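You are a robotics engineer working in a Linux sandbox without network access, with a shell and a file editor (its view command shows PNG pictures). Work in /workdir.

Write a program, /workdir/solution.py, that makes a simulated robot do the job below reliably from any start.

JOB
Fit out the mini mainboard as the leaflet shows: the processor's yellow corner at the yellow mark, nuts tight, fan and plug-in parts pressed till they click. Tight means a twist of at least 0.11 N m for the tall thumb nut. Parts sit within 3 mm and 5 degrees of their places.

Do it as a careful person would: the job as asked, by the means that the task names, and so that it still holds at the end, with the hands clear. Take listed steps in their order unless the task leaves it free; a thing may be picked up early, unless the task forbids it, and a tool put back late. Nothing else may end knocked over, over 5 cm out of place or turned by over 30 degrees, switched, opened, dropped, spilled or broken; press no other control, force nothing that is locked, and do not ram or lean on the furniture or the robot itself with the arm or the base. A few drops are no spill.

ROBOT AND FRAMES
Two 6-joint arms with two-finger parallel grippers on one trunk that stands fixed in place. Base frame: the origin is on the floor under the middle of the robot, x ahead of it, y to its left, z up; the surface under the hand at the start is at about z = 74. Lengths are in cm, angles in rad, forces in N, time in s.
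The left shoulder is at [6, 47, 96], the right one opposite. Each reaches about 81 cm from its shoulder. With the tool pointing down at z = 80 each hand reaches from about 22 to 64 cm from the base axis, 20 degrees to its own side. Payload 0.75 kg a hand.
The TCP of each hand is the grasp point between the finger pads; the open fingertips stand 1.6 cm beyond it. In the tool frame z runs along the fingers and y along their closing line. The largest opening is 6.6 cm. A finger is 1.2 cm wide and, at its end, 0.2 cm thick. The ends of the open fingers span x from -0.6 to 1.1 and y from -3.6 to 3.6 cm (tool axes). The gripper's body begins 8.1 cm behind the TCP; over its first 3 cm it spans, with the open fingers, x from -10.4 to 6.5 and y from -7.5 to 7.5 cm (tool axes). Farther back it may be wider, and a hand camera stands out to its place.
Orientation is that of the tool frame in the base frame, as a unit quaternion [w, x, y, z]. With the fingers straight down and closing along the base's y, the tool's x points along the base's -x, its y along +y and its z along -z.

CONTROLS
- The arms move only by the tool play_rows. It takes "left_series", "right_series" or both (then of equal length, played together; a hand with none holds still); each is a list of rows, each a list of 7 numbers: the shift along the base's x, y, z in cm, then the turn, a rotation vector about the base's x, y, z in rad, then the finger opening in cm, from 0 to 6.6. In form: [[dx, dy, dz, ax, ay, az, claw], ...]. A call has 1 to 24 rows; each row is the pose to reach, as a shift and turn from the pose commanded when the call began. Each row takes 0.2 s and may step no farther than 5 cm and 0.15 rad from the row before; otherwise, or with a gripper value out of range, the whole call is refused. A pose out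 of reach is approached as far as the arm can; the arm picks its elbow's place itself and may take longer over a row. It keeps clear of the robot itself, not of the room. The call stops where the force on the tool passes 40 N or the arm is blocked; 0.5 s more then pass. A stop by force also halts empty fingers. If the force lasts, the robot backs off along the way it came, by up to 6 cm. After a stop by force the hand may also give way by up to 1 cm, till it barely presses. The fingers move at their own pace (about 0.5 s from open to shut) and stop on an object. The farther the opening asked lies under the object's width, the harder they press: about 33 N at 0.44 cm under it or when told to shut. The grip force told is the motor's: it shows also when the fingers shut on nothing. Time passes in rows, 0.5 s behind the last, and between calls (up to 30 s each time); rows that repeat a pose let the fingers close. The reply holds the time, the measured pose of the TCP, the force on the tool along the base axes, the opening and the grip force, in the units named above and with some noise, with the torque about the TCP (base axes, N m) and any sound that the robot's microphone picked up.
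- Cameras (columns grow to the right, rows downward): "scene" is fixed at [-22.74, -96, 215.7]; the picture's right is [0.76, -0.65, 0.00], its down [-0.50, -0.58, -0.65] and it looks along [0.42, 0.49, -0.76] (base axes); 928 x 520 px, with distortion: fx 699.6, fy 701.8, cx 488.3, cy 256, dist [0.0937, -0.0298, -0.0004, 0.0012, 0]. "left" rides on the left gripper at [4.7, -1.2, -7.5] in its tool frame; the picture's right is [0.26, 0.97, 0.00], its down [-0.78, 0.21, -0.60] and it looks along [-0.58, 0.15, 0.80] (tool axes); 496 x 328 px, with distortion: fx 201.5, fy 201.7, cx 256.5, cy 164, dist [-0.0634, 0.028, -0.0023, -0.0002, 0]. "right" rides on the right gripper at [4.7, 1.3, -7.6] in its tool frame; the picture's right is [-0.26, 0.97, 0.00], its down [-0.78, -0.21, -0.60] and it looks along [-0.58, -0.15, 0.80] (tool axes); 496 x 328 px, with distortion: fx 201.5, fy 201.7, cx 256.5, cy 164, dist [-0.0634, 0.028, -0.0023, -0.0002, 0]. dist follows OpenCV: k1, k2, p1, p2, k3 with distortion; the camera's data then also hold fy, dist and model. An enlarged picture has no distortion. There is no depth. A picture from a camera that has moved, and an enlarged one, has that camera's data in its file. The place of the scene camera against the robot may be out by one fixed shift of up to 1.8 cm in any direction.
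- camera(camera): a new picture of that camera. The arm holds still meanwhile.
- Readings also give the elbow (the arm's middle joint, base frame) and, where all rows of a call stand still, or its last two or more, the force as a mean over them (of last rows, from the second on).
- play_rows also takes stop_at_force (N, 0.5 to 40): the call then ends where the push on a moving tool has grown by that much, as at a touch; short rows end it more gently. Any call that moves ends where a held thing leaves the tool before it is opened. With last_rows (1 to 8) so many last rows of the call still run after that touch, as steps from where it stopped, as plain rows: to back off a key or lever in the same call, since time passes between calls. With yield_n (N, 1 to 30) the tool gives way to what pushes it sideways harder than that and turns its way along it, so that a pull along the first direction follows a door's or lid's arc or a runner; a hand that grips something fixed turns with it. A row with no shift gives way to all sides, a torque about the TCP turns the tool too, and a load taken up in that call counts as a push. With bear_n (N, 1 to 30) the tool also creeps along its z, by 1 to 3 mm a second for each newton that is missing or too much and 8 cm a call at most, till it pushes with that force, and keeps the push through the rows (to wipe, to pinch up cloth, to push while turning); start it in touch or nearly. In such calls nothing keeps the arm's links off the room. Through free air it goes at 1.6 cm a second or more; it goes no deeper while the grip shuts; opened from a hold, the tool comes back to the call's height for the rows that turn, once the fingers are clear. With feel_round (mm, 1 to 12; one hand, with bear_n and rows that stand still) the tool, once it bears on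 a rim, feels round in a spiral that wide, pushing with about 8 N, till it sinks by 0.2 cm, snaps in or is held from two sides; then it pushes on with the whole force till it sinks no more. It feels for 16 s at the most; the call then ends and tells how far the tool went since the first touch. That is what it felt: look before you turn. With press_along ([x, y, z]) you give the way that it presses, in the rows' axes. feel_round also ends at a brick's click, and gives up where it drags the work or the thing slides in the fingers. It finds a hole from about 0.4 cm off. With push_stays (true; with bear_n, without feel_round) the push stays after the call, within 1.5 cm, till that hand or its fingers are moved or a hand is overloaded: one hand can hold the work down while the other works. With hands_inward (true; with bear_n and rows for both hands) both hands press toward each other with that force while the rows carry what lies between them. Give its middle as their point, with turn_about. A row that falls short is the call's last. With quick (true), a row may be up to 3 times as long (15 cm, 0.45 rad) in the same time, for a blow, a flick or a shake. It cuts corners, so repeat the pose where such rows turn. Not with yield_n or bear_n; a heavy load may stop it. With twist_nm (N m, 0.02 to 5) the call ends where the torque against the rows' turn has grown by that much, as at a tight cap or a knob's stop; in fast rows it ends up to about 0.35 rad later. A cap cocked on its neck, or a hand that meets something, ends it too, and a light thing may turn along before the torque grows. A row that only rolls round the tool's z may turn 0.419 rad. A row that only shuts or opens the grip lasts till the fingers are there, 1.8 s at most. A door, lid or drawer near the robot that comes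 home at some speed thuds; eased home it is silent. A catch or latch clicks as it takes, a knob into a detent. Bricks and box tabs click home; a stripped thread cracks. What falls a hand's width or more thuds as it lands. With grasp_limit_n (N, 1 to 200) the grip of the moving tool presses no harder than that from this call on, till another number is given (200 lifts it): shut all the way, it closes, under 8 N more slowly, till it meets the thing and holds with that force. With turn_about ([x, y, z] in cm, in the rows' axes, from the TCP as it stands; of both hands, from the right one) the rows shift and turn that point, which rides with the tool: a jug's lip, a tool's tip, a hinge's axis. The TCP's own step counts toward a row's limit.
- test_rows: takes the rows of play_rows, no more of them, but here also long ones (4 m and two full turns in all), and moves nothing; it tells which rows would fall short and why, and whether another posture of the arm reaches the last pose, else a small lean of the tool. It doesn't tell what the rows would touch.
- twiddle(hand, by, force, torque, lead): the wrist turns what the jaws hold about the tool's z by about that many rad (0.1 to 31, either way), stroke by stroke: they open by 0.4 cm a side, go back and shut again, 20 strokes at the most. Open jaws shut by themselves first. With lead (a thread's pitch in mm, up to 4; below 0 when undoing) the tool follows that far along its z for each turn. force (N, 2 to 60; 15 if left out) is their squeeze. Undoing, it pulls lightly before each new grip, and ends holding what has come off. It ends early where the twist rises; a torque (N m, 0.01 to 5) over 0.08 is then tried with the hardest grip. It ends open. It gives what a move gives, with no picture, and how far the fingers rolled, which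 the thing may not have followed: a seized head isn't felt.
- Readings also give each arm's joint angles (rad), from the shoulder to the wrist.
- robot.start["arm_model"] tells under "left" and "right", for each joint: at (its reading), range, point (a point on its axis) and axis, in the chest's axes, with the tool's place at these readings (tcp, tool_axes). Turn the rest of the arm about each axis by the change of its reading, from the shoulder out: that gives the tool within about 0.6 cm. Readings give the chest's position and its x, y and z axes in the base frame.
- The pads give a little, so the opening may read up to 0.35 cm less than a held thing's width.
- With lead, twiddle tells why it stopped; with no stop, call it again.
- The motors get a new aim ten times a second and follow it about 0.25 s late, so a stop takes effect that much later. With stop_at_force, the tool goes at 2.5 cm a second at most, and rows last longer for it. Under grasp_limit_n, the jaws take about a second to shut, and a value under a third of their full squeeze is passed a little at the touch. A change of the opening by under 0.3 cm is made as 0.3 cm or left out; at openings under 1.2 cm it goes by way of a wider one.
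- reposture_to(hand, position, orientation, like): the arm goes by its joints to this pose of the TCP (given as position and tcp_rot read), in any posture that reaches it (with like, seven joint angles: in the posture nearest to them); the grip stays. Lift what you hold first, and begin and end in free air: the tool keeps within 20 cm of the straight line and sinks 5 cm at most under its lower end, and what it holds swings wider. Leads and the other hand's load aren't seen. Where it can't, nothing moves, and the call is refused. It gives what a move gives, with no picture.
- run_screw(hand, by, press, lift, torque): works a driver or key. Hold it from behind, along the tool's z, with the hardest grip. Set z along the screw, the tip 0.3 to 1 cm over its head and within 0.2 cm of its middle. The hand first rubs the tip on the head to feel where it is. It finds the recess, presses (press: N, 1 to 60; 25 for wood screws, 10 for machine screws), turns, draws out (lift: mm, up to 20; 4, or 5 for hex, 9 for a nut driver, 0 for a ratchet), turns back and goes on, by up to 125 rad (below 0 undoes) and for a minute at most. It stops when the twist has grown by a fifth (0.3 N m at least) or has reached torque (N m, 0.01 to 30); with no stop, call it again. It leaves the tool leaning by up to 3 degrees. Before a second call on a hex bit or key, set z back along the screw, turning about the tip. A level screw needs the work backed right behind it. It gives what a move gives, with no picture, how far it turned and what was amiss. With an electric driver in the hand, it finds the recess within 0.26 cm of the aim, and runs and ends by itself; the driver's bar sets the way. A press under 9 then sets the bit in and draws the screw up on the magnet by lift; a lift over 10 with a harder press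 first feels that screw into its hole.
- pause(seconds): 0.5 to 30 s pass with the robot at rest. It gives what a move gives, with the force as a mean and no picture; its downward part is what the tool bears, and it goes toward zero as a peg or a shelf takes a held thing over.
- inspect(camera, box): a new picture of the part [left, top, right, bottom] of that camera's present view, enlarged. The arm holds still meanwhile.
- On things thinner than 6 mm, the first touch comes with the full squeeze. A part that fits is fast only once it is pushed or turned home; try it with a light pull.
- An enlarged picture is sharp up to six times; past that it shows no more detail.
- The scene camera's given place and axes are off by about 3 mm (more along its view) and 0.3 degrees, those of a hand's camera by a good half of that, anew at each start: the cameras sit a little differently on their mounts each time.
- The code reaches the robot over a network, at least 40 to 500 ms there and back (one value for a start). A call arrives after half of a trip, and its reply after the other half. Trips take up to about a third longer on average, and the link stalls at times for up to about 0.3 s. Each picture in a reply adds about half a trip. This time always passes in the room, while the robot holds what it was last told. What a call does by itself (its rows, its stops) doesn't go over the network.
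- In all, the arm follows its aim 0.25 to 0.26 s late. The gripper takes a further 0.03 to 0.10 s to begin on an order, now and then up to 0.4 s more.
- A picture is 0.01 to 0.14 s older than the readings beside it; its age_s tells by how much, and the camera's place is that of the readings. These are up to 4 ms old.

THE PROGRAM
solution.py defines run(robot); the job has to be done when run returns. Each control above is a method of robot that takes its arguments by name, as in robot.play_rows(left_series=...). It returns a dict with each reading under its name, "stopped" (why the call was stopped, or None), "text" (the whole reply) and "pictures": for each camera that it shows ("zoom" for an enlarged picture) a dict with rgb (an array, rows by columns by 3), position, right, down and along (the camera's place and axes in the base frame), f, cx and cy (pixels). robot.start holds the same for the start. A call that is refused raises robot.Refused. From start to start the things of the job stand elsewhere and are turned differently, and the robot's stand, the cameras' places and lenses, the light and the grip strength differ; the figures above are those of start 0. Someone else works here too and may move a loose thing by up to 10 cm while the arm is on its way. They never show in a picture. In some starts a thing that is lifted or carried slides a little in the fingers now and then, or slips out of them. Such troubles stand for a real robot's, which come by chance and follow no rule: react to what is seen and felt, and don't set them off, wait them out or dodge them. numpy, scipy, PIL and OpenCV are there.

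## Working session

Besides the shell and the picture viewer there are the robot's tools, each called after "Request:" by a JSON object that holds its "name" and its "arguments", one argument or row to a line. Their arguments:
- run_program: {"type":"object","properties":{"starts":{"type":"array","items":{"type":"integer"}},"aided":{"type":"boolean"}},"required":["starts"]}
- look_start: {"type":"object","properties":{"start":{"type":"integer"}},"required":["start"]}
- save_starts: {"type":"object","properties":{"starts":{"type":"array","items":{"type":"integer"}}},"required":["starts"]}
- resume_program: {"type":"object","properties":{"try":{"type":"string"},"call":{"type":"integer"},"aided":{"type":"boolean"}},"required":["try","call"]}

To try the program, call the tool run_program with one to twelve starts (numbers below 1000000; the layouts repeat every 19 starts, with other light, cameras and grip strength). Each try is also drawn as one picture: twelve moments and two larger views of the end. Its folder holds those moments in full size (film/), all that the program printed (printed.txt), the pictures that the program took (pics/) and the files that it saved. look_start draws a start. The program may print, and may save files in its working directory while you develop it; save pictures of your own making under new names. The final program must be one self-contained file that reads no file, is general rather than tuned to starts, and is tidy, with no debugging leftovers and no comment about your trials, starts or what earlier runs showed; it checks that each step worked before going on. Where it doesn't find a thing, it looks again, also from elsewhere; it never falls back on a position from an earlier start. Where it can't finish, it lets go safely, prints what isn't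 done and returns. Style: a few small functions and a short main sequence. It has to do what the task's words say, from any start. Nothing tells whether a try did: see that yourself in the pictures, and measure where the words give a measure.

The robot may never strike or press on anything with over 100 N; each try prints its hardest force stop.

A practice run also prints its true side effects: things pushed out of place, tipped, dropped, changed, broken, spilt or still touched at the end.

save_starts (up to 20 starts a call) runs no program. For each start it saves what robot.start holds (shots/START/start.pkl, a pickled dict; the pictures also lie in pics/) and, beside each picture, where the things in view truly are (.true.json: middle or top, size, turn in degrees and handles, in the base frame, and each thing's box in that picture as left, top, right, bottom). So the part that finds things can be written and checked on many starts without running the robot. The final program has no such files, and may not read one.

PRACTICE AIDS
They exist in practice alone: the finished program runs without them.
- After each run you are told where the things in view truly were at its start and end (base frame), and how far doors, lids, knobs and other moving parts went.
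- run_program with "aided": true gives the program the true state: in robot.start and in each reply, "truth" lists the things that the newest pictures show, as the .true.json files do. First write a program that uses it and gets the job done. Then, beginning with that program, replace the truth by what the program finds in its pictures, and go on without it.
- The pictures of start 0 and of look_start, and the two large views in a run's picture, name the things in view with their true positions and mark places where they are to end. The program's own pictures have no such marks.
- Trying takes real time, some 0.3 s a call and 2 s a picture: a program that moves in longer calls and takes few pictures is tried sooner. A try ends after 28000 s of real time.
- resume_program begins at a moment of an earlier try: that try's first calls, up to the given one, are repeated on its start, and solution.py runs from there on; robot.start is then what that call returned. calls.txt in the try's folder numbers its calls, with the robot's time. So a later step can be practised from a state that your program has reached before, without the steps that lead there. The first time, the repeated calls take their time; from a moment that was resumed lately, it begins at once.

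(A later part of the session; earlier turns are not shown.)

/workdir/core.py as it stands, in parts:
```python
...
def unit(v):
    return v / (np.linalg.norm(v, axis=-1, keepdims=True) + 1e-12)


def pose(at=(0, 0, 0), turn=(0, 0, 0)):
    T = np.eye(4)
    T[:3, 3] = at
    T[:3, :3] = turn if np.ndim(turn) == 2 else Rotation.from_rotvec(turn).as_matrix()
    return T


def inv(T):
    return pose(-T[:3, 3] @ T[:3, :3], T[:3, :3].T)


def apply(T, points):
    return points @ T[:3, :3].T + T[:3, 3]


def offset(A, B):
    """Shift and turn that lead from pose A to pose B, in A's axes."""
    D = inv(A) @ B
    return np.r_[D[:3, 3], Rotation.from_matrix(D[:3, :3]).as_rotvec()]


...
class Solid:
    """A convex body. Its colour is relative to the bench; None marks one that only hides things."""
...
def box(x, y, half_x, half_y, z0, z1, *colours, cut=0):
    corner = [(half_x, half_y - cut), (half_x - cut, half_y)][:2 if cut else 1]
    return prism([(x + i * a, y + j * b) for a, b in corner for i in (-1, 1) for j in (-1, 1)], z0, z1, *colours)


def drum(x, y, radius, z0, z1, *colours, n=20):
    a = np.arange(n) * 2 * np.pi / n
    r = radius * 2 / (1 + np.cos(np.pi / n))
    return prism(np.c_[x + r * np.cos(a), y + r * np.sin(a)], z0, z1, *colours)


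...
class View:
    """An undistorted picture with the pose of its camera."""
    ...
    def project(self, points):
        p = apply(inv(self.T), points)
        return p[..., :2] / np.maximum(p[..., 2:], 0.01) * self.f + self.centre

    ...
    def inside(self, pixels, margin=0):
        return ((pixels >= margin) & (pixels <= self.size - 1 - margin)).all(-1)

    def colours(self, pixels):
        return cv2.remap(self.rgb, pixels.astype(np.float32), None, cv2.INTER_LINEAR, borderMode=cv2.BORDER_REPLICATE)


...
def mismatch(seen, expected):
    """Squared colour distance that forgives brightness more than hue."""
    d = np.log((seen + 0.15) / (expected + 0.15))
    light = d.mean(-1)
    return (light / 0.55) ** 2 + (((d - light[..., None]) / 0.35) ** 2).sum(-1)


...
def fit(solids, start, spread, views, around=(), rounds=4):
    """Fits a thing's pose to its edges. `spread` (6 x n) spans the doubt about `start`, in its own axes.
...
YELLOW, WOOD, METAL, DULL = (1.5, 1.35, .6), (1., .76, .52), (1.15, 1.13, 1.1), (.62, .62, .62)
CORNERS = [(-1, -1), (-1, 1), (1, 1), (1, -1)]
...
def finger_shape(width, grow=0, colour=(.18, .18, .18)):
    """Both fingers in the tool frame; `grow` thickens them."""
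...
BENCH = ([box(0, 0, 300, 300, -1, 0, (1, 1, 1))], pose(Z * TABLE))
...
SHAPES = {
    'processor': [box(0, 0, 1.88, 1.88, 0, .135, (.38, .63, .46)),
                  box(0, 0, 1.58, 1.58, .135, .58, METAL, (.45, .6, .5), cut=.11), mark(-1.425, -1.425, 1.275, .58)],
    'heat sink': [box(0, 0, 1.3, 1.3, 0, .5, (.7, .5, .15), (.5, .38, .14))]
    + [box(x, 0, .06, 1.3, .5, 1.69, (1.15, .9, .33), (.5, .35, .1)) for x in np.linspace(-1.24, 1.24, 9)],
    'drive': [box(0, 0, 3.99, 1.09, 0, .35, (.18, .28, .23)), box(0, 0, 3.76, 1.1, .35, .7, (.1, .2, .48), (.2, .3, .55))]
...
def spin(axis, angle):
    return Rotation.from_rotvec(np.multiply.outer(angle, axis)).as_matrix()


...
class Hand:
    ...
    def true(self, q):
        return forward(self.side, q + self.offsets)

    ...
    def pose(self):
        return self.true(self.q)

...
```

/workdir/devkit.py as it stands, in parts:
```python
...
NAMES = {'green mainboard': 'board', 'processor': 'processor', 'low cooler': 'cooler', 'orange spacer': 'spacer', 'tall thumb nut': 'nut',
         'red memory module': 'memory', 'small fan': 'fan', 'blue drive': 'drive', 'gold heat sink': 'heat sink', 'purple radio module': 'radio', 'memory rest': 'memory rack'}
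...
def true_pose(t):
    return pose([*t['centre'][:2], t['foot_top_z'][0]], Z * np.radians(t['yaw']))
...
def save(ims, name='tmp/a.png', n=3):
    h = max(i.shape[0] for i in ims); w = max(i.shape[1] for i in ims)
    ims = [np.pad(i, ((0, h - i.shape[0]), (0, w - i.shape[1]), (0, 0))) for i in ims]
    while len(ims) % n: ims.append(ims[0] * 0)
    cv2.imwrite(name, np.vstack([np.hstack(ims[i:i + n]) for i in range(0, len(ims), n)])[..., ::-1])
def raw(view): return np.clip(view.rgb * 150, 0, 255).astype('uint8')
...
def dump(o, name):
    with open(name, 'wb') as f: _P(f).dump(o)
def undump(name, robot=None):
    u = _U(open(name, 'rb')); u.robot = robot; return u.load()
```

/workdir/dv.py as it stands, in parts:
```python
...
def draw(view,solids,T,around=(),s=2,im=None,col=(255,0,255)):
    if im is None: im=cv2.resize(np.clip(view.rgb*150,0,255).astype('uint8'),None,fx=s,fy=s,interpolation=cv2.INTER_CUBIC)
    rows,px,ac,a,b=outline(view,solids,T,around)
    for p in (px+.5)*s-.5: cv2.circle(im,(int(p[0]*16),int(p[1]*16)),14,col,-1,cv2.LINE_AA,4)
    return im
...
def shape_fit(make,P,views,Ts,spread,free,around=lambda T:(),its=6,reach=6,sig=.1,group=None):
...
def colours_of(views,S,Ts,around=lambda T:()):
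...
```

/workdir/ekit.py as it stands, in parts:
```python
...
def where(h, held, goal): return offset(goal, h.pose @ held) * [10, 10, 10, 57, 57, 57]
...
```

```bash
cd /workdir && cat > sv.py <<'E'
exec(open('/workdir/core.py').read()); exec(open('/workdir/devkit.py').read())
import glob
def load(n):
    hands, board, shots, truth = undump(glob.glob(f'/workdir/runs/04[456]_start{n}/survey.pkl')[0])
    H = {h.side: h for h in hands}; views = []
    for s in shots:
        h = H[s['side']]; T = h.true(s['q']); v = View(s['picture'], T @ h.mount, h.white)
        v.covers = [(finger_shape(s['width'], .1, None), T)]; v.q = s['q']; v.side = s['side']; views.append(v)
    return hands, board, views, truth
def free_mask(v):
    m = np.ones(v.rgb.shape[:2], np.uint8)
    for S, T in v.covers:
        for s in S:
            p = apply(T, s.corners); c = apply(inv(v.T), p)
            cv2.fillConvexPoly(m, cv2.convexHull(np.clip(v.project(p), -3000, 3000).astype(np.int32)), 0)
    return m
def ortho(views, z=74, s=6, x=(18, 84), y=(-62, 62)):
    gx, gy = np.meshgrid(np.arange(x[1], x[0], -1 / s), np.arange(y[1], y[0], -1 / s), indexing='ij'); P = np.stack([gx, gy, gx * 0 + z], -1)
    out = np.zeros(P.shape, np.float32); best = np.zeros(P.shape[:2])
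    for v in views:
        px = v.project(P).astype(np.float32); ok = v.inside(px, 2) & (apply(inv(v.T), P)[..., 2] > 1)
        ok &= cv2.remap(free_mask(v), px, None, cv2.INTER_NEAREST) > 0
        d = P - v.T[:3, 3]; w = ok * v.f * (-unit(d)[..., 2]) ** 2 / np.linalg.norm(d, axis=-1)
        out = np.where((w > best)[..., None], v.colours(px), out); best = np.maximum(best, w)
    return np.clip(out * 150, 0, 255).astype('uint8')
E
cat > t31.py <<'E'
exec(open('sv.py').read())
import sys
save([ortho(load(int(n))[2][:24]) for n in sys.argv[1:]], 'tmp/a.png', 2)
E
python3 t31.py 19 20 21 22 23 24 25 26
```

```text
(no output)
```

View /workdir/tmp/a.png

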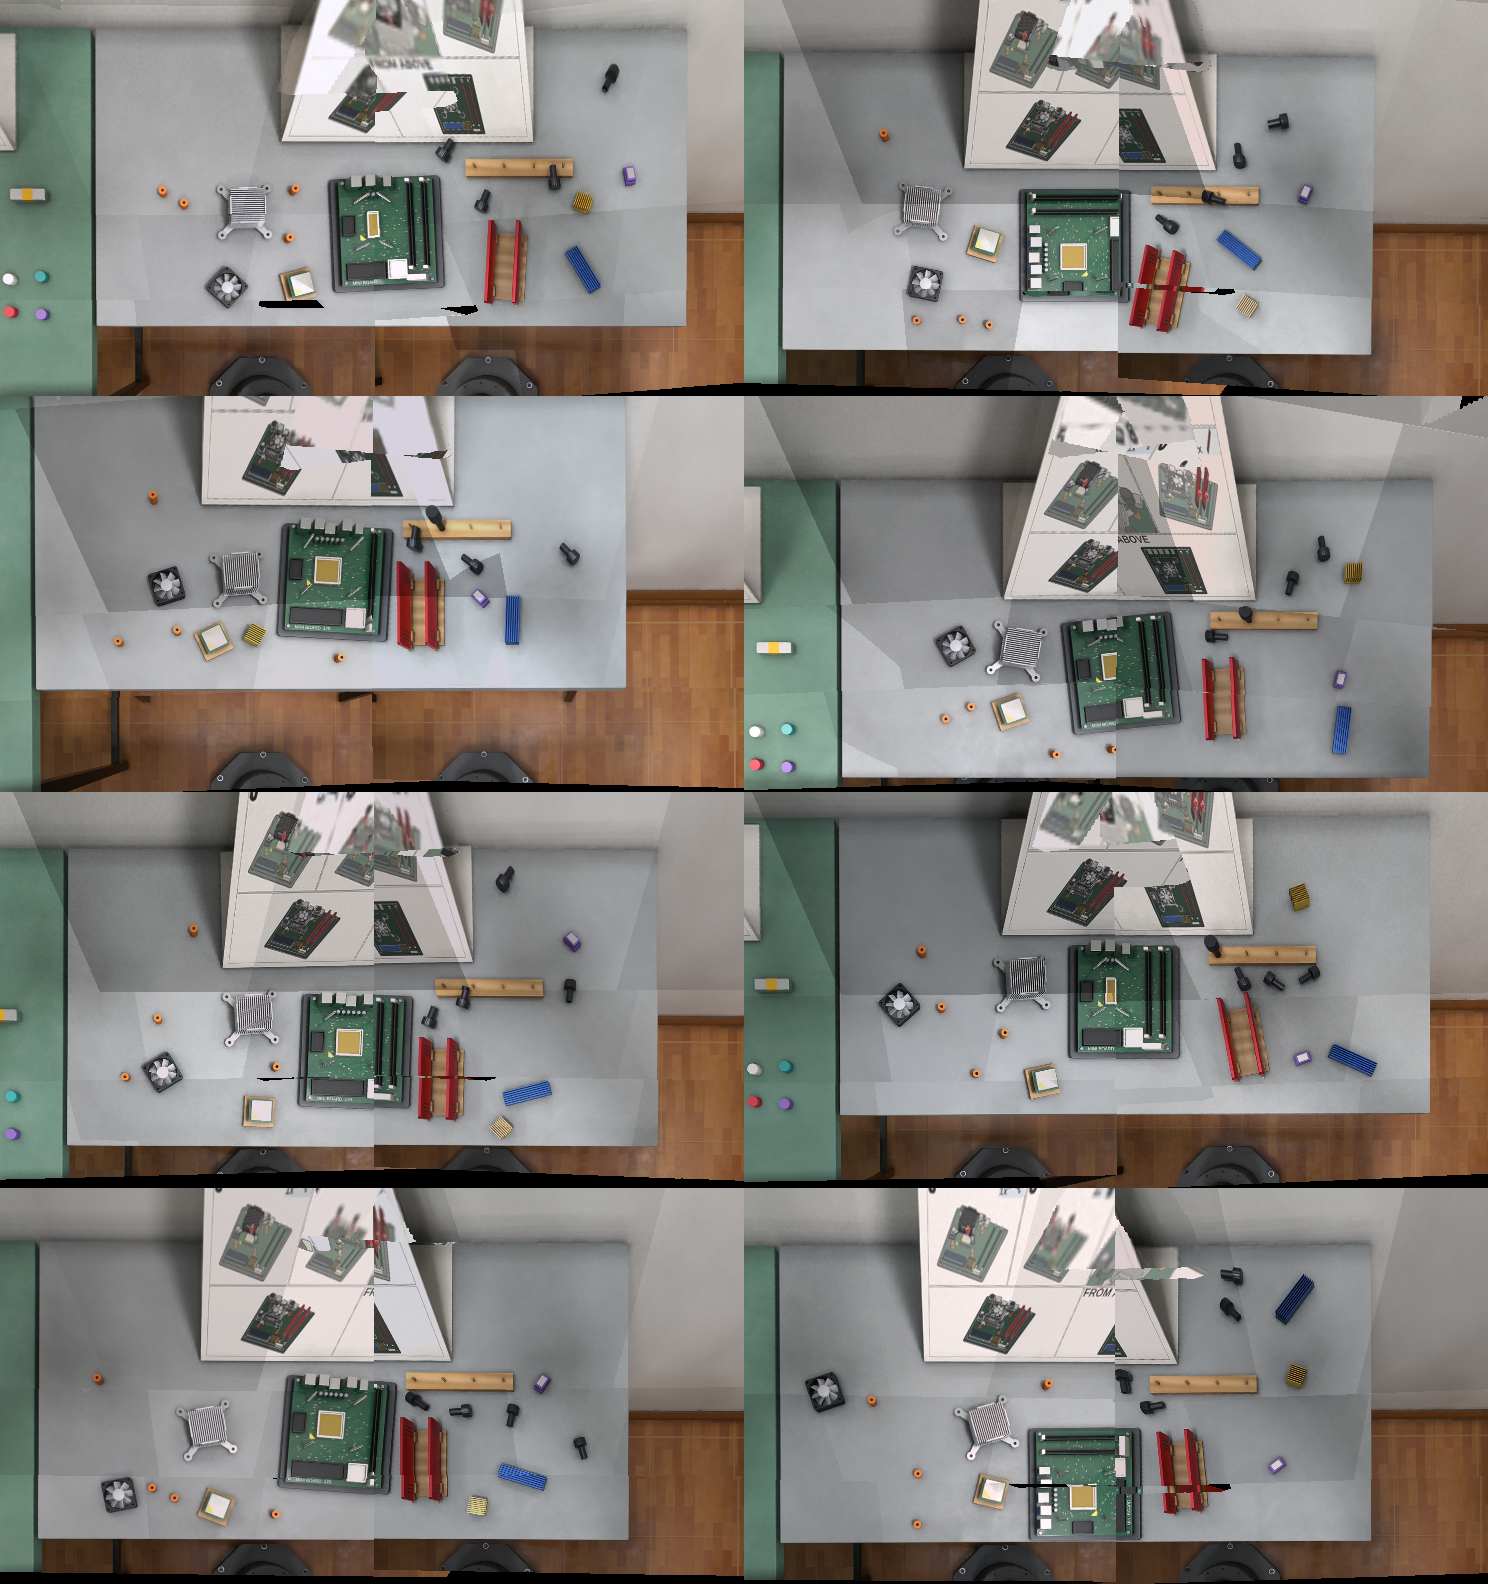

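```bash
cd /workdir && cat > t31.py <<'E'
exec(open('sv.py').read())
import sys
save([ortho(load(int(n))[2][:24], s=5, x=(18,86), y=(-62,58)) for n in sys.argv[1:]], 'tmp/a.png', 3)
E
python3 t31.py 27 28 29 30 31 32 33 34 35 36 37
```

```text
(no output)
```

View /workdir/tmp/a.png

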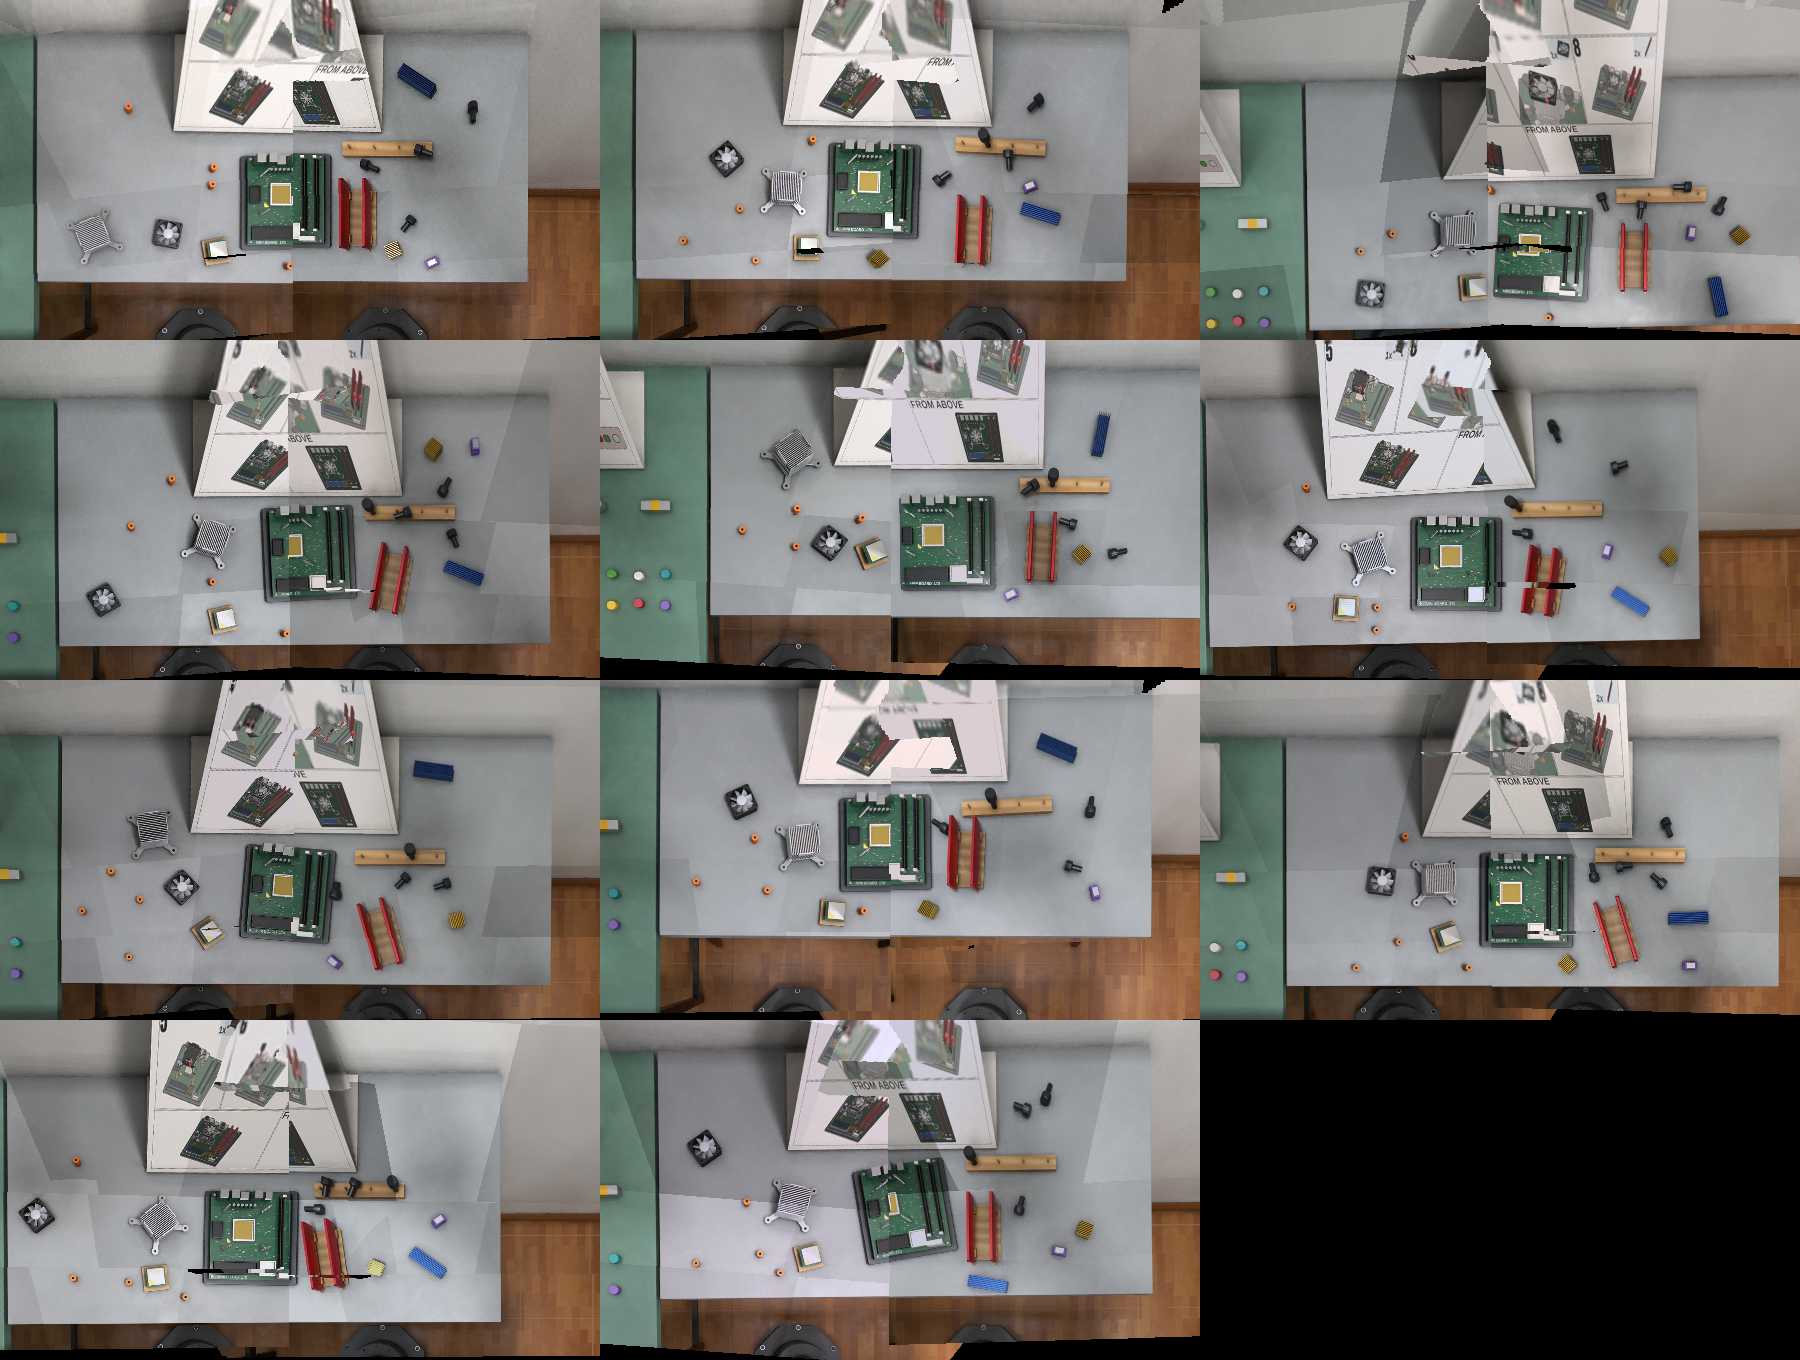

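```bash
cd /workdir && for d in runs/045_start* runs/046_start*; do echo $d $(stat -c '%y' $d/pics/$(ls $d/pics | head -1) | cut -c12-19) $(stat -c '%y' $d/survey.pkl | cut -c12-19); done; nproc; head -c 600 runs/046_start37/calls.txt; cat dv.py | sed -n '/def shape_fit/,$p'; python3 - <<'E'
exec(open('sv.py').read())
for n in (19,24,31,34):
    print([ (t['name'],t['centre'],t['size'],t['yaw'],t['foot_top_z']) for t in load(n)[3] if NAMES.get(t['name']) in (None,'memory rack')])
E
```

```text
runs/045_start23 00:00:00 21:48:47
runs/045_start24 00:00:00 21:49:09
runs/045_start25 00:00:00 21:49:01
runs/045_start26 00:00:00 21:48:42
runs/045_start27 00:00:00 21:49:01
runs/045_start28 00:00:00 21:49:06
runs/045_start29 00:00:00 21:48:43
runs/045_start30 00:00:00 21:48:41
runs/046_start31 00:00:00 21:51:04
runs/046_start32 00:00:00 21:51:10
runs/046_start33 00:00:00 21:50:46
runs/046_start34 00:00:00 21:50:58
runs/046_start35 00:00:00 21:50:45
runs/046_start36 00:00:00 21:50:46
runs/046_start37 00:00:00 21:51:13
2
1 1.4 s reposture_to
2 2.9 s reposture_to
3 3.3 s inspect
4 3.8 s inspect
5 4.4 s inspect
6 4.9 s inspect
7 6.5 s reposture_to
8 6.8 s inspect
9 7.2 s inspect
10 7.8 s inspect
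11 8.3 s inspect
12 9.9 s reposture_to
13 10.2 s inspect
14 10.8 s inspect
15 11.4 s inspect
16 11.9 s inspect
17 13.7 s reposture_to
18 14.1 s inspect
19 14.6 s inspect
20 15.1 s inspect
21 15.6 s inspect
22 17.2 s reposture_to
23 17.6 s inspect
24 18.0 s inspect
25 18.5 s inspect
26 19.1 s inspect
27 20.6 s reposture_to
28 20.9 s inspect
29 21.4 s inspect
30 22.0 s inspect
31 22.5 s inspect
32 24.4 s reposture_to
33 26def shape_fit(make,P,views,Ts,spread,free,around=lambda T:(),its=6,reach=6,sig=.1,group=None):
    "joint fit of shape parameters and per-view poses"
    P=dict(P); P0=dict(P)
    for it in range(its):
        nf=len(free); N=nf+6*len(views); G=group or list(range(len(views)))
        if group is None: S=make(P); D=[make({**P,k:P[k]+1e-3}) for k in free]
        blocks=[]
        for i,(v,T) in enumerate(zip(views,Ts)):
            if group: S=make(P,i); D=[make({**P,k:P[k]+1e-3},i) for k in free]
            rows,px,ac,a,b=outline(v,S,T,around(T)); i=G[i]
            if len(rows)<10: continue
            sc,sl=edge_scores(v,px,ac,a,b,reach); place,worth=peaks(sc,sl,reach)
            J=np.zeros((len(rows),N)); J[:,nf+6*i:nf+6*i+6]=motion(v,T,rows[:,:3],ac)*spread
            k,e0,e1=rows[:,6:9].astype(int).T; off=np.cumsum([0]+[len(s.corners) for s in S])[k]
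            for j,d in enumerate(D):
                C=np.vstack([s.corners for s in d]); p=C[off+e0]+rows[:,9:]*(C[off+e1]-C[off+e0])
                J[:,j]=((v.project(apply(T,p))-px)*ac).sum(1)*1e3*sig
            blocks.append((J,place,worth))
        J,place,worth=map(np.vstack,zip(*blocks)); move=np.zeros(N); st=np.r_[[(P[k]-P0[k])/sig for k in free],np.zeros(N-nf)]
        for tol in np.array([4,3,2,1.5,1])*(1 if it<its-2 else .5):
            miss=place-(J@move)[:,None]; w=worth/(1+(miss/tol)**2)**2; best=np.arange(len(J)),w.argmax(1); w,miss=w[best],miss[best]
            H=J.T@(J*w[:,None])+np.eye(N); move+=np.linalg.solve(H,J.T@(w*miss)-move-st)
        for j,k in enumerate(free): P[k]+=move[j]*sig
        Ts=[nudged(T,move[nf+6*i:nf+6*i+6]*spread) for i,T in zip(G,Ts)]
    sd=np.sqrt(np.diag(np.linalg.inv(H)))[:nf]*sig
    print('inl',np.mean(abs(miss)<1).round(2),' '.join(f'{k}={P[k]:.3f}'+('?' if s>.02 else '') for k,s in zip(free,sd)))
    return P,Ts
def colours_of(views,S,Ts,around=lambda T:()):
    acc={}
    for v,T in zip(views,Ts):
        g=np.stack(np.meshgrid(np.arange(4,v.size[0]-4,3),np.arange(4,v.size[1]-4,3)),-1).reshape(-1,2).astype(float)
        far,c,n=trace(v,g,[(S,T),*around(T),*v.covers]); ok=np.isfinite(c[:,0]); seen=v.rgb[g[:,1].astype(int),g[:,0].astype(int)]
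        for k in np.unique(c[ok].round(2),axis=0):
            m=ok&(abs(c.round(2)-k).max(1)<1e-6)
            if m.sum()>10: acc.setdefault(tuple(map(float,k)),[]).append(np.median(seen[m],0))
    for k,v in acc.items(): print(k,len(v),np.median(v,0).round(2),np.std(v,0).round(2))
[]
[]
[]
[]
```

```bash
cd /workdir && cat >> sv.py <<'E'
def crop(v, p, r, size=400):
    c = v.project(np.array(p, float)); s = r * v.f / np.linalg.norm(p - v.T[:3, 3])
    M = np.array([[2 * s / size, 0, c[0] - s], [0, 2 * s / size, c[1] - s]])
    return cv2.warpAffine(raw(v), M, (size, size), flags=cv2.INTER_CUBIC | cv2.WARP_INVERSE_MAP)
def seeing(views, p, margin=15):
    p = np.array(p, float); out = []
    for v in views:
        px = v.project(p)
        if v.inside(px, margin) and apply(inv(v.T), p)[2] > 1 and free_mask(v)[int(px[1]), int(px[0])]: out.append((-v.f / np.linalg.norm(p - v.T[:3, 3]), len(out), v))
    return [o[2] for o in sorted(out)]
E
python3 - <<'E'
exec(open('sv.py').read())
ims=[]
for n,p,r in ((19,(40,-22.3,75.5),8),(31,(43,-30,75.5),8),(19,(56,-24.5,74.8),10),(29,(45.5,-33,74.8),10)):
    vs=seeing(load(n)[2],p,30)
    ims+= [crop(v,np.array(p),r,440) for v in vs[:2]]
for n in (19,24,31,34):
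    h,b,views,truth=load(n); p=np.array([t for t in truth if t['name']=='processor'][0]['centre'])-Z*.7
    ims+=[crop(v,p,4.5,440) for v in seeing(views,p,30)[:1]]
save(ims,'tmp/a.png',4)
E
```

```text
(no output)
```

View /workdir/tmp/a.png

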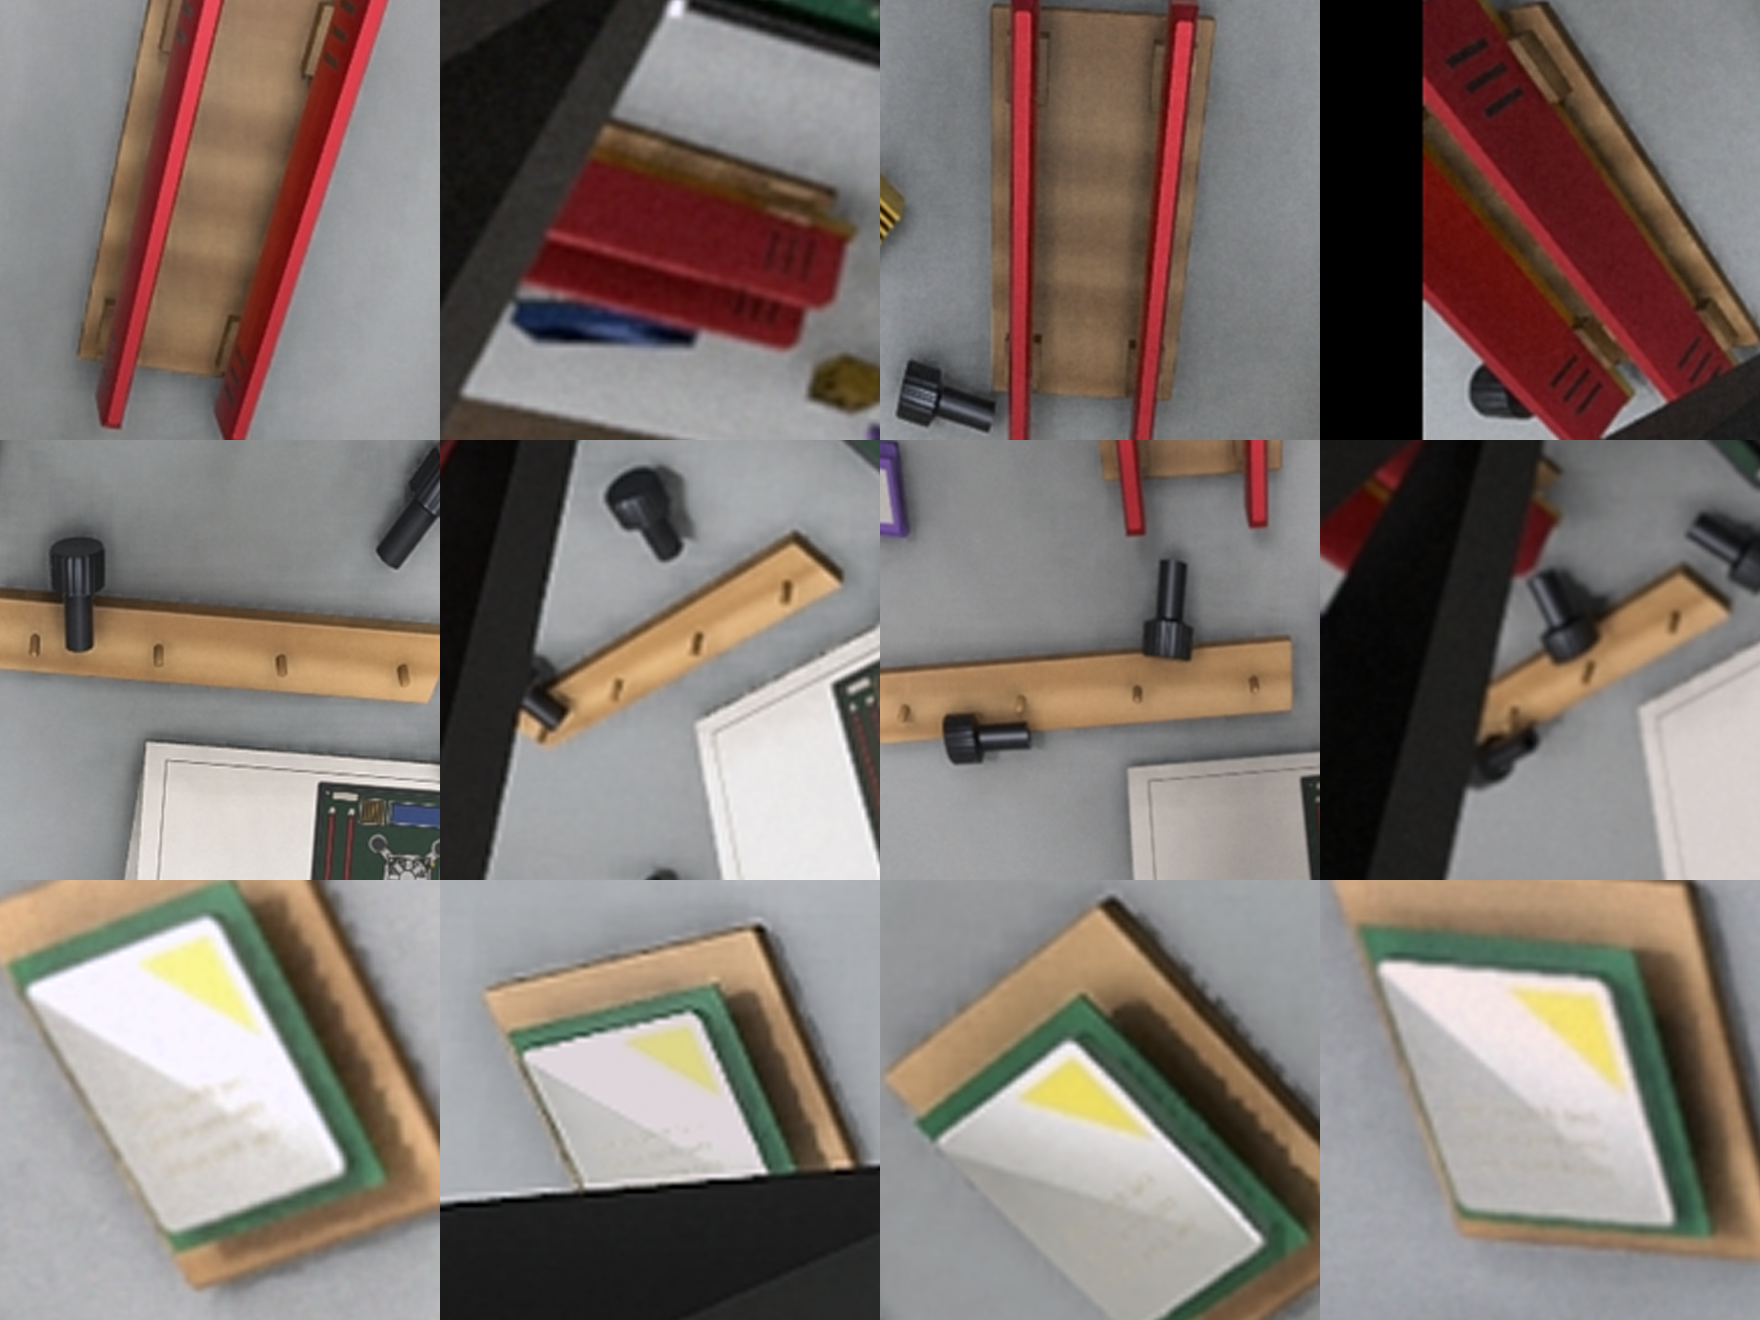

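```bash
cd /workdir && cat > t32.py <<'E'
exec(open('sv.py').read())
src=open('dv.py').read(); exec(src[src.index('def shape_fit'):])
from scipy.ndimage import map_coordinates
def greyness(views, P):
    tot = np.zeros(P.shape[:2]); cnt = tot + 1e-6
    for v in views:
        px = v.project(P); ok = v.inside(px, 2) & (cv2.remap(free_mask(v), px.astype(np.float32), None, cv2.INTER_NEAREST) > 0)
        tot += ok * np.exp(-mismatch(v.colours(px), np.ones(3)) * 2); cnt += ok
    return tot / cnt
def find_table(views):
    gx, gy = np.meshgrid(np.arange(10, 90, .25), np.arange(-80, 80, .25), indexing='ij'); P = np.stack([gx, gy, gx * 0 + 74], -1)
    g = greyness(views, P)
    e = np.array([(0, y, 1, 0) for y in np.linspace(-47, 47, 30)] + [(x, s * 49.2, 0, -s) for x in np.linspace(2, 20, 10) for s in (-1, 1)])
    best = []
    H = np.stack(np.meshgrid(np.arange(15, 45, .25), np.arange(-22, 22, .25)), -1).reshape(-1, 1, 2)
    for yaw in np.arange(-.04, .041, .01):
        R = spin(Z, yaw)[:2, :2]; s = 0
        for d in (-2, -.5, .5, 2):
            p = np.rint((H + (e[:, :2] + d * e[:, 2:]) @ R.T - (10, -80)) * 4).astype(int); s = s + np.sign(d) * g[p[..., 0], p[..., 1]].mean(1)
        best.append((s.max(), yaw, H[s.argmax(), 0]))
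    s, yaw, at = max(best, key=lambda b: b[0]); return pose((*at, 74), Z * yaw), s
def leaflet(P):
    return [Solid([(x, s * P['w'], z) for s in (-1, 1) for x, z in ((0, 0), (P['top'], P['h']), (P['back'], 0))], (1.4, 1.38, 1.35), (1.38, 1.36, 1.33))]
P = dict(w=20.9, top=18.5, h=29, back=18.6)
res = {}
for n in range(19, 38):
    hands, board, views, truth = load(n); views = views[:24]
    T, s = find_table(views); L = T @ pose((30.7, 0, 0))
    L, sh = fit(leaflet(P), L, np.array([1.5, 2.5, 0, 0, 0, .03]), views[::4], [BENCH], 5)
    L, sh2 = fit(leaflet(P), L, np.array([.5, .5, 0, 0, 0, .01]), views, [BENCH], 4)
    print(n, T[:2, 3], round(offset(np.eye(4), T)[5], 3), round(s, 2), offset(T, L)[[0, 1, 5]] * [1, 1, 57], round(sh, 2), round(sh2, 2), 'board', offset(L, board)[:2])
    res[n] = T, L
    if n in (19, 22, 29): save([draw(v, leaflet(P), L, [BENCH]) for v in (views[k] for k in (4, 8, 9, 16, 20, 23))], f'tmp/l{n}.png', 3)
dump(res, 'tmp/tl.pkl')
save([cv2.imread(f'tmp/l{n}.png')[..., ::-1] for n in (19, 29)], 'tmp/a.png', 1)
E
time python3 t32.py
```

```text
19 [29.25 -3.25] 0.0 1.63 [31.2  -1.74 -0.14] 0.63 0.72 board [-15.53   2.59]
20 [25.5  6.5] -0.01 1.55 [30.41 -2.65  0.18] 0.66 0.64 board [-12.88   3.12]
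21 [34.75  6.75] 0.0 1.45 [31.13 -0.14 -0.33] 0.58 0.69 board [-13.13  -0.49]
22 [20.75 -3.25] 0.0 1.53 [29.37  2.01 -0.24] 0.67 0.75 board [-12.13   0.51]
23 [25.   1.5] 0.0 1.71 [30.31  0.7   1.51] 0.55 0.62 board [-14.78   1.04]
24 [30.5 -3. ] 0.0 1.69 [29.76  2.2   0.11] 0.59 0.73 board [-11.43  -0.4 ]
25 [25.5   6.25] 0.0 1.81 [29.8  -0.15  0.1 ] 0.66 0.6 board [-12.71  -0.21]
26 [25.    6.75] 0.0 1.68 [30.1   4.44 -0.13] 0.73 0.66 board [-20.47  -5.85]
27 [29.5  1.5] 0.0 1.74 [30.29 -0.92 -0.06] 0.51 0.54 board [-14.29   0.28]
28 [30.    1.75] 0.0 1.76 [30.96 -0.06 -0.55] 0.6 0.7 board [-13.14   1.49]
29 [ 20.75 -13.  ] 0.01 1.69 [29.34  0.88  0.44] 0.73 0.5 board [-14.4    1.34]
30 [25.25 -3.  ] 0.01 1.73 [29.65 -0.29 -0.29] 0.72 0.79 board [-11.73  -0.71]
31 [ 30.75 -13.25] -0.01 1.64 [29.58  3.86  0.5 ] 0.61 0.62 board [-15.29  -1.95]
32 [25.5  7. ] 0.02 1.73 [30.02  4.18  2.02] 0.66 0.86 board [-14.66  -4.25]
33 [25.25 -3.25] 0.0 1.77 [30.13 -4.4  -0.25] 0.56 0.49 board [-12.3   8. ]
34 [34.5  -3.25] 0.0 1.57 [31.07  1.38  1.11] 0.56 0.56 board [-12.45   2.83]
35 [24.75 -8.5 ] 0.0 1.78 [29.85  1.34 -0.35] 0.62 0.63 board [-12.76  -0.26]
36 [25.25  7.  ] 0.0 1.6 [30.4   0.52  0.13] 0.65 0.68 board [-13.53   0.22]
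37 [30.5  -3.25] 0.01 1.43 [29.8   3.86 -0.08] 0.58 0.61 board [-12.77  -3.54]
real	0m24.845s
user	0m29.273s
sys	0m0.482s
```

View /workdir/tmp/a.png

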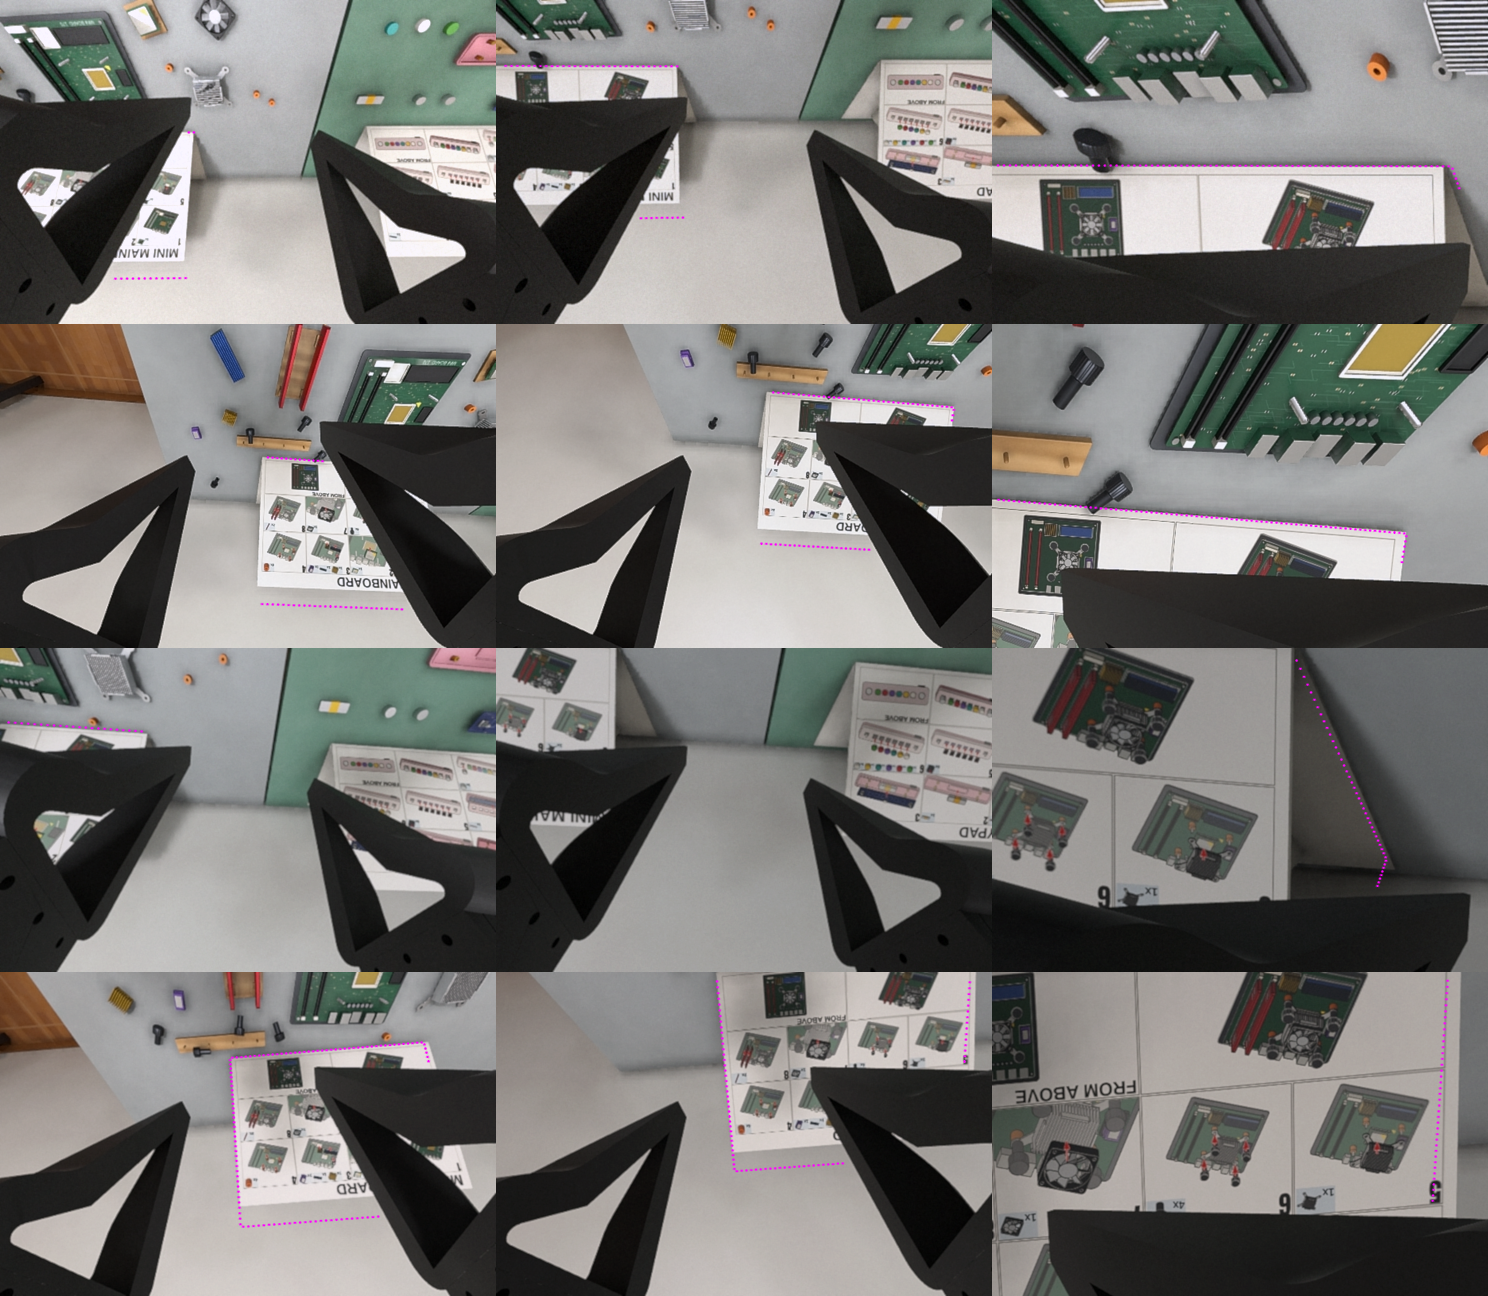

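```bash
cd /workdir && cat > t33.py <<'E'
exec(open('sv.py').read())
src=open('dv.py').read(); exec(src[src.index('def shape_fit'):])
res = undump('tmp/tl.pkl')
def leaflet(P, i=0):
    return [Solid([(x, s * P['w'], z) for s in (-1, 1) for x, z in ((0, 0), (P['top'], P['h']), (P['back'], 0))], (1.4, 1.38, 1.35), (1.38, 1.36, 1.33))]
wall = lambda T: [BENCH, ([box(25, 0, 1, 200, 0, 100, (1, 1, 1), (1., 1., 1.))], T)]
for ns in ((19, 20, 22), (24, 29, 31), (32, 35, 37)):
    P = dict(w=20.9, top=17.5, h=26.3, back=18.6); V = []; Ts = []; G = []
    for k, n in enumerate(ns):
        vs = load(n)[2][:24]; V += vs; Ts += [res[n][1]] * 24; G += [k] * 24
    P, Ts = shape_fit(leaflet, P, V, Ts, np.array([.5, .5, 0, 0, 0, .01]), ['w', 'top', 'h', 'back'], wall, its=6, reach=10, sig=1, group=G)
    print(P)
def mrack(P, i=0):
    return [box(0, 0, P['hx'], P['hy'], 0, P['h'], WOOD, (.6, .43, .28))] + [box(i * 2.1, j * P['cy'], P['cw'], P['cl'], P['h'], P['ch'], WOOD, (.6, .43, .28)) for i, j in CORNERS]
def prack(P, i=0):
    return [box(0, 0, P['hx'], P['hy'], 0, P['h'], (1.2, .9, .55), (.6, .43, .28))] + [drum(0, P['d'] * k, P['r'], P['h'], P['ph'], (1.2, .9, .55), (.6, .43, .28), n=8) for k in (-1.5, -.5, .5, 1.5)]
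def stand(P, i=0):
    return [box(0, 0, P['hx'], P['hx'], 0, P['h'], (1.2, .9, .6), (.6, .43, .28))]
ims = []
for n in (19, 24, 31, 35):
    hands, board, views, truth = load(n)
    M = [true_pose(t) for t in truth if 'memory' in t['name']]; T = pose((M[0][:3, 3] + M[1][:3, 3]) / 2 - Z * .6, M[0][:3, :3])
    vs = [v for v in seeing(views, T[:3, 3], -40) if v.side == 'right']; mods = lambda T: [BENCH] + [(SHAPES['memory'], T @ pose((s * 2.1, 0, .6))) for s in (-1, 1)]
    T, sh = fit([Solid(s.corners + (x, 0, .6), s.colour, s.sides) for s in SHAPES['memory'] for x in (-2.1, 2.1)], T, np.array([.5, .5, .1, 0, 0, .02]), vs, [BENCH]); print(sh, T[2, 3])
    P, Ts = shape_fit(mrack, dict(hx=3.2, hy=6, h=.6, cy=4.5, cw=.55, cl=.9, ch=1.1), vs, [T] * len(vs), np.array([.1, .3, 0, 0, 0, .01]), ['hx', 'hy', 'h', 'cy', 'cw', 'cl', 'ch'], mods, sig=.3, group=[0] * len(vs))
    if n == 19: ims += [draw(v, mrack(P), Ts[0], mods(T)) for v in vs[:3]]; colours_of(vs, mrack(P), Ts, mods)
for n, at in ((19, (56, -24.3)), (25, (51.3, -14.5)), (26, (51.3, -14.5)), (35, (51, -30))):
    hands, board, views, truth = load(n); T = pose((*at, 74)); vs = seeing(views, T[:3, 3], -40)
    P = dict(hx=1.4, hy=8.8, h=.75, d=4.8, r=.17, ph=2)
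    T, sh = fit(prack(P), T, np.array([.8, .8, 0, 0, 0, .04]), vs, [BENCH], 5); print(sh, T[:2, 3])
    P, Ts = shape_fit(prack, P, vs, [T] * len(vs), np.array([.1, .3, 0, 0, 0, .01]), list(P), lambda T: [BENCH], sig=.3, group=[0] * len(vs))
    if n == 25: ims += [draw(v, prack(P), Ts[0], [BENCH]) for v in vs[:3]]; colours_of(vs, prack(P), Ts)
save(ims)
E
time python3 t33.py
```

```text
inl 0.87 w=20.789? top=15.161? h=26.373? back=18.600?
{'w': np.float64(20.78875291263061), 'top': np.float64(15.160807656960813), 'h': np.float64(26.373153376589347), 'back': np.float64(18.600000000000076)}
inl 0.7 w=20.879? top=15.776? h=26.207? back=18.626?
{'w': np.float64(20.878871016046403), 'top': np.float64(15.775674035856058), 'h': np.float64(26.206766167864345), 'back': np.float64(18.625977740670017)}
inl 0.83 w=20.875 top=15.183? h=26.413? back=18.600?
{'w': np.float64(20.875378337345722), 'top': np.float64(15.183365589839335), 'h': np.float64(26.412584719582014), 'back': np.float64(18.59999999998818)}Traceback (most recent call last):
  File "/workdir/t33.py", line 23, in <module>
    vs = [v for v in seeing(views, T[:3, 3], -40) if v.side == 'right']; mods = lambda T: [BENCH] + [(SHAPES['memory'], T @ pose((s * 2.1, 0, .6))) for s in (-1, 1)]
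                     ~~~~~~^^^^^^^^^^^^^^^^^^^^^^
  File "<string>", line 34, in seeing
IndexError: index 324 is out of bounds for axis 0 with size 324

real	0m4.648s
user	0m7.011s
sys	0m0.251s
```

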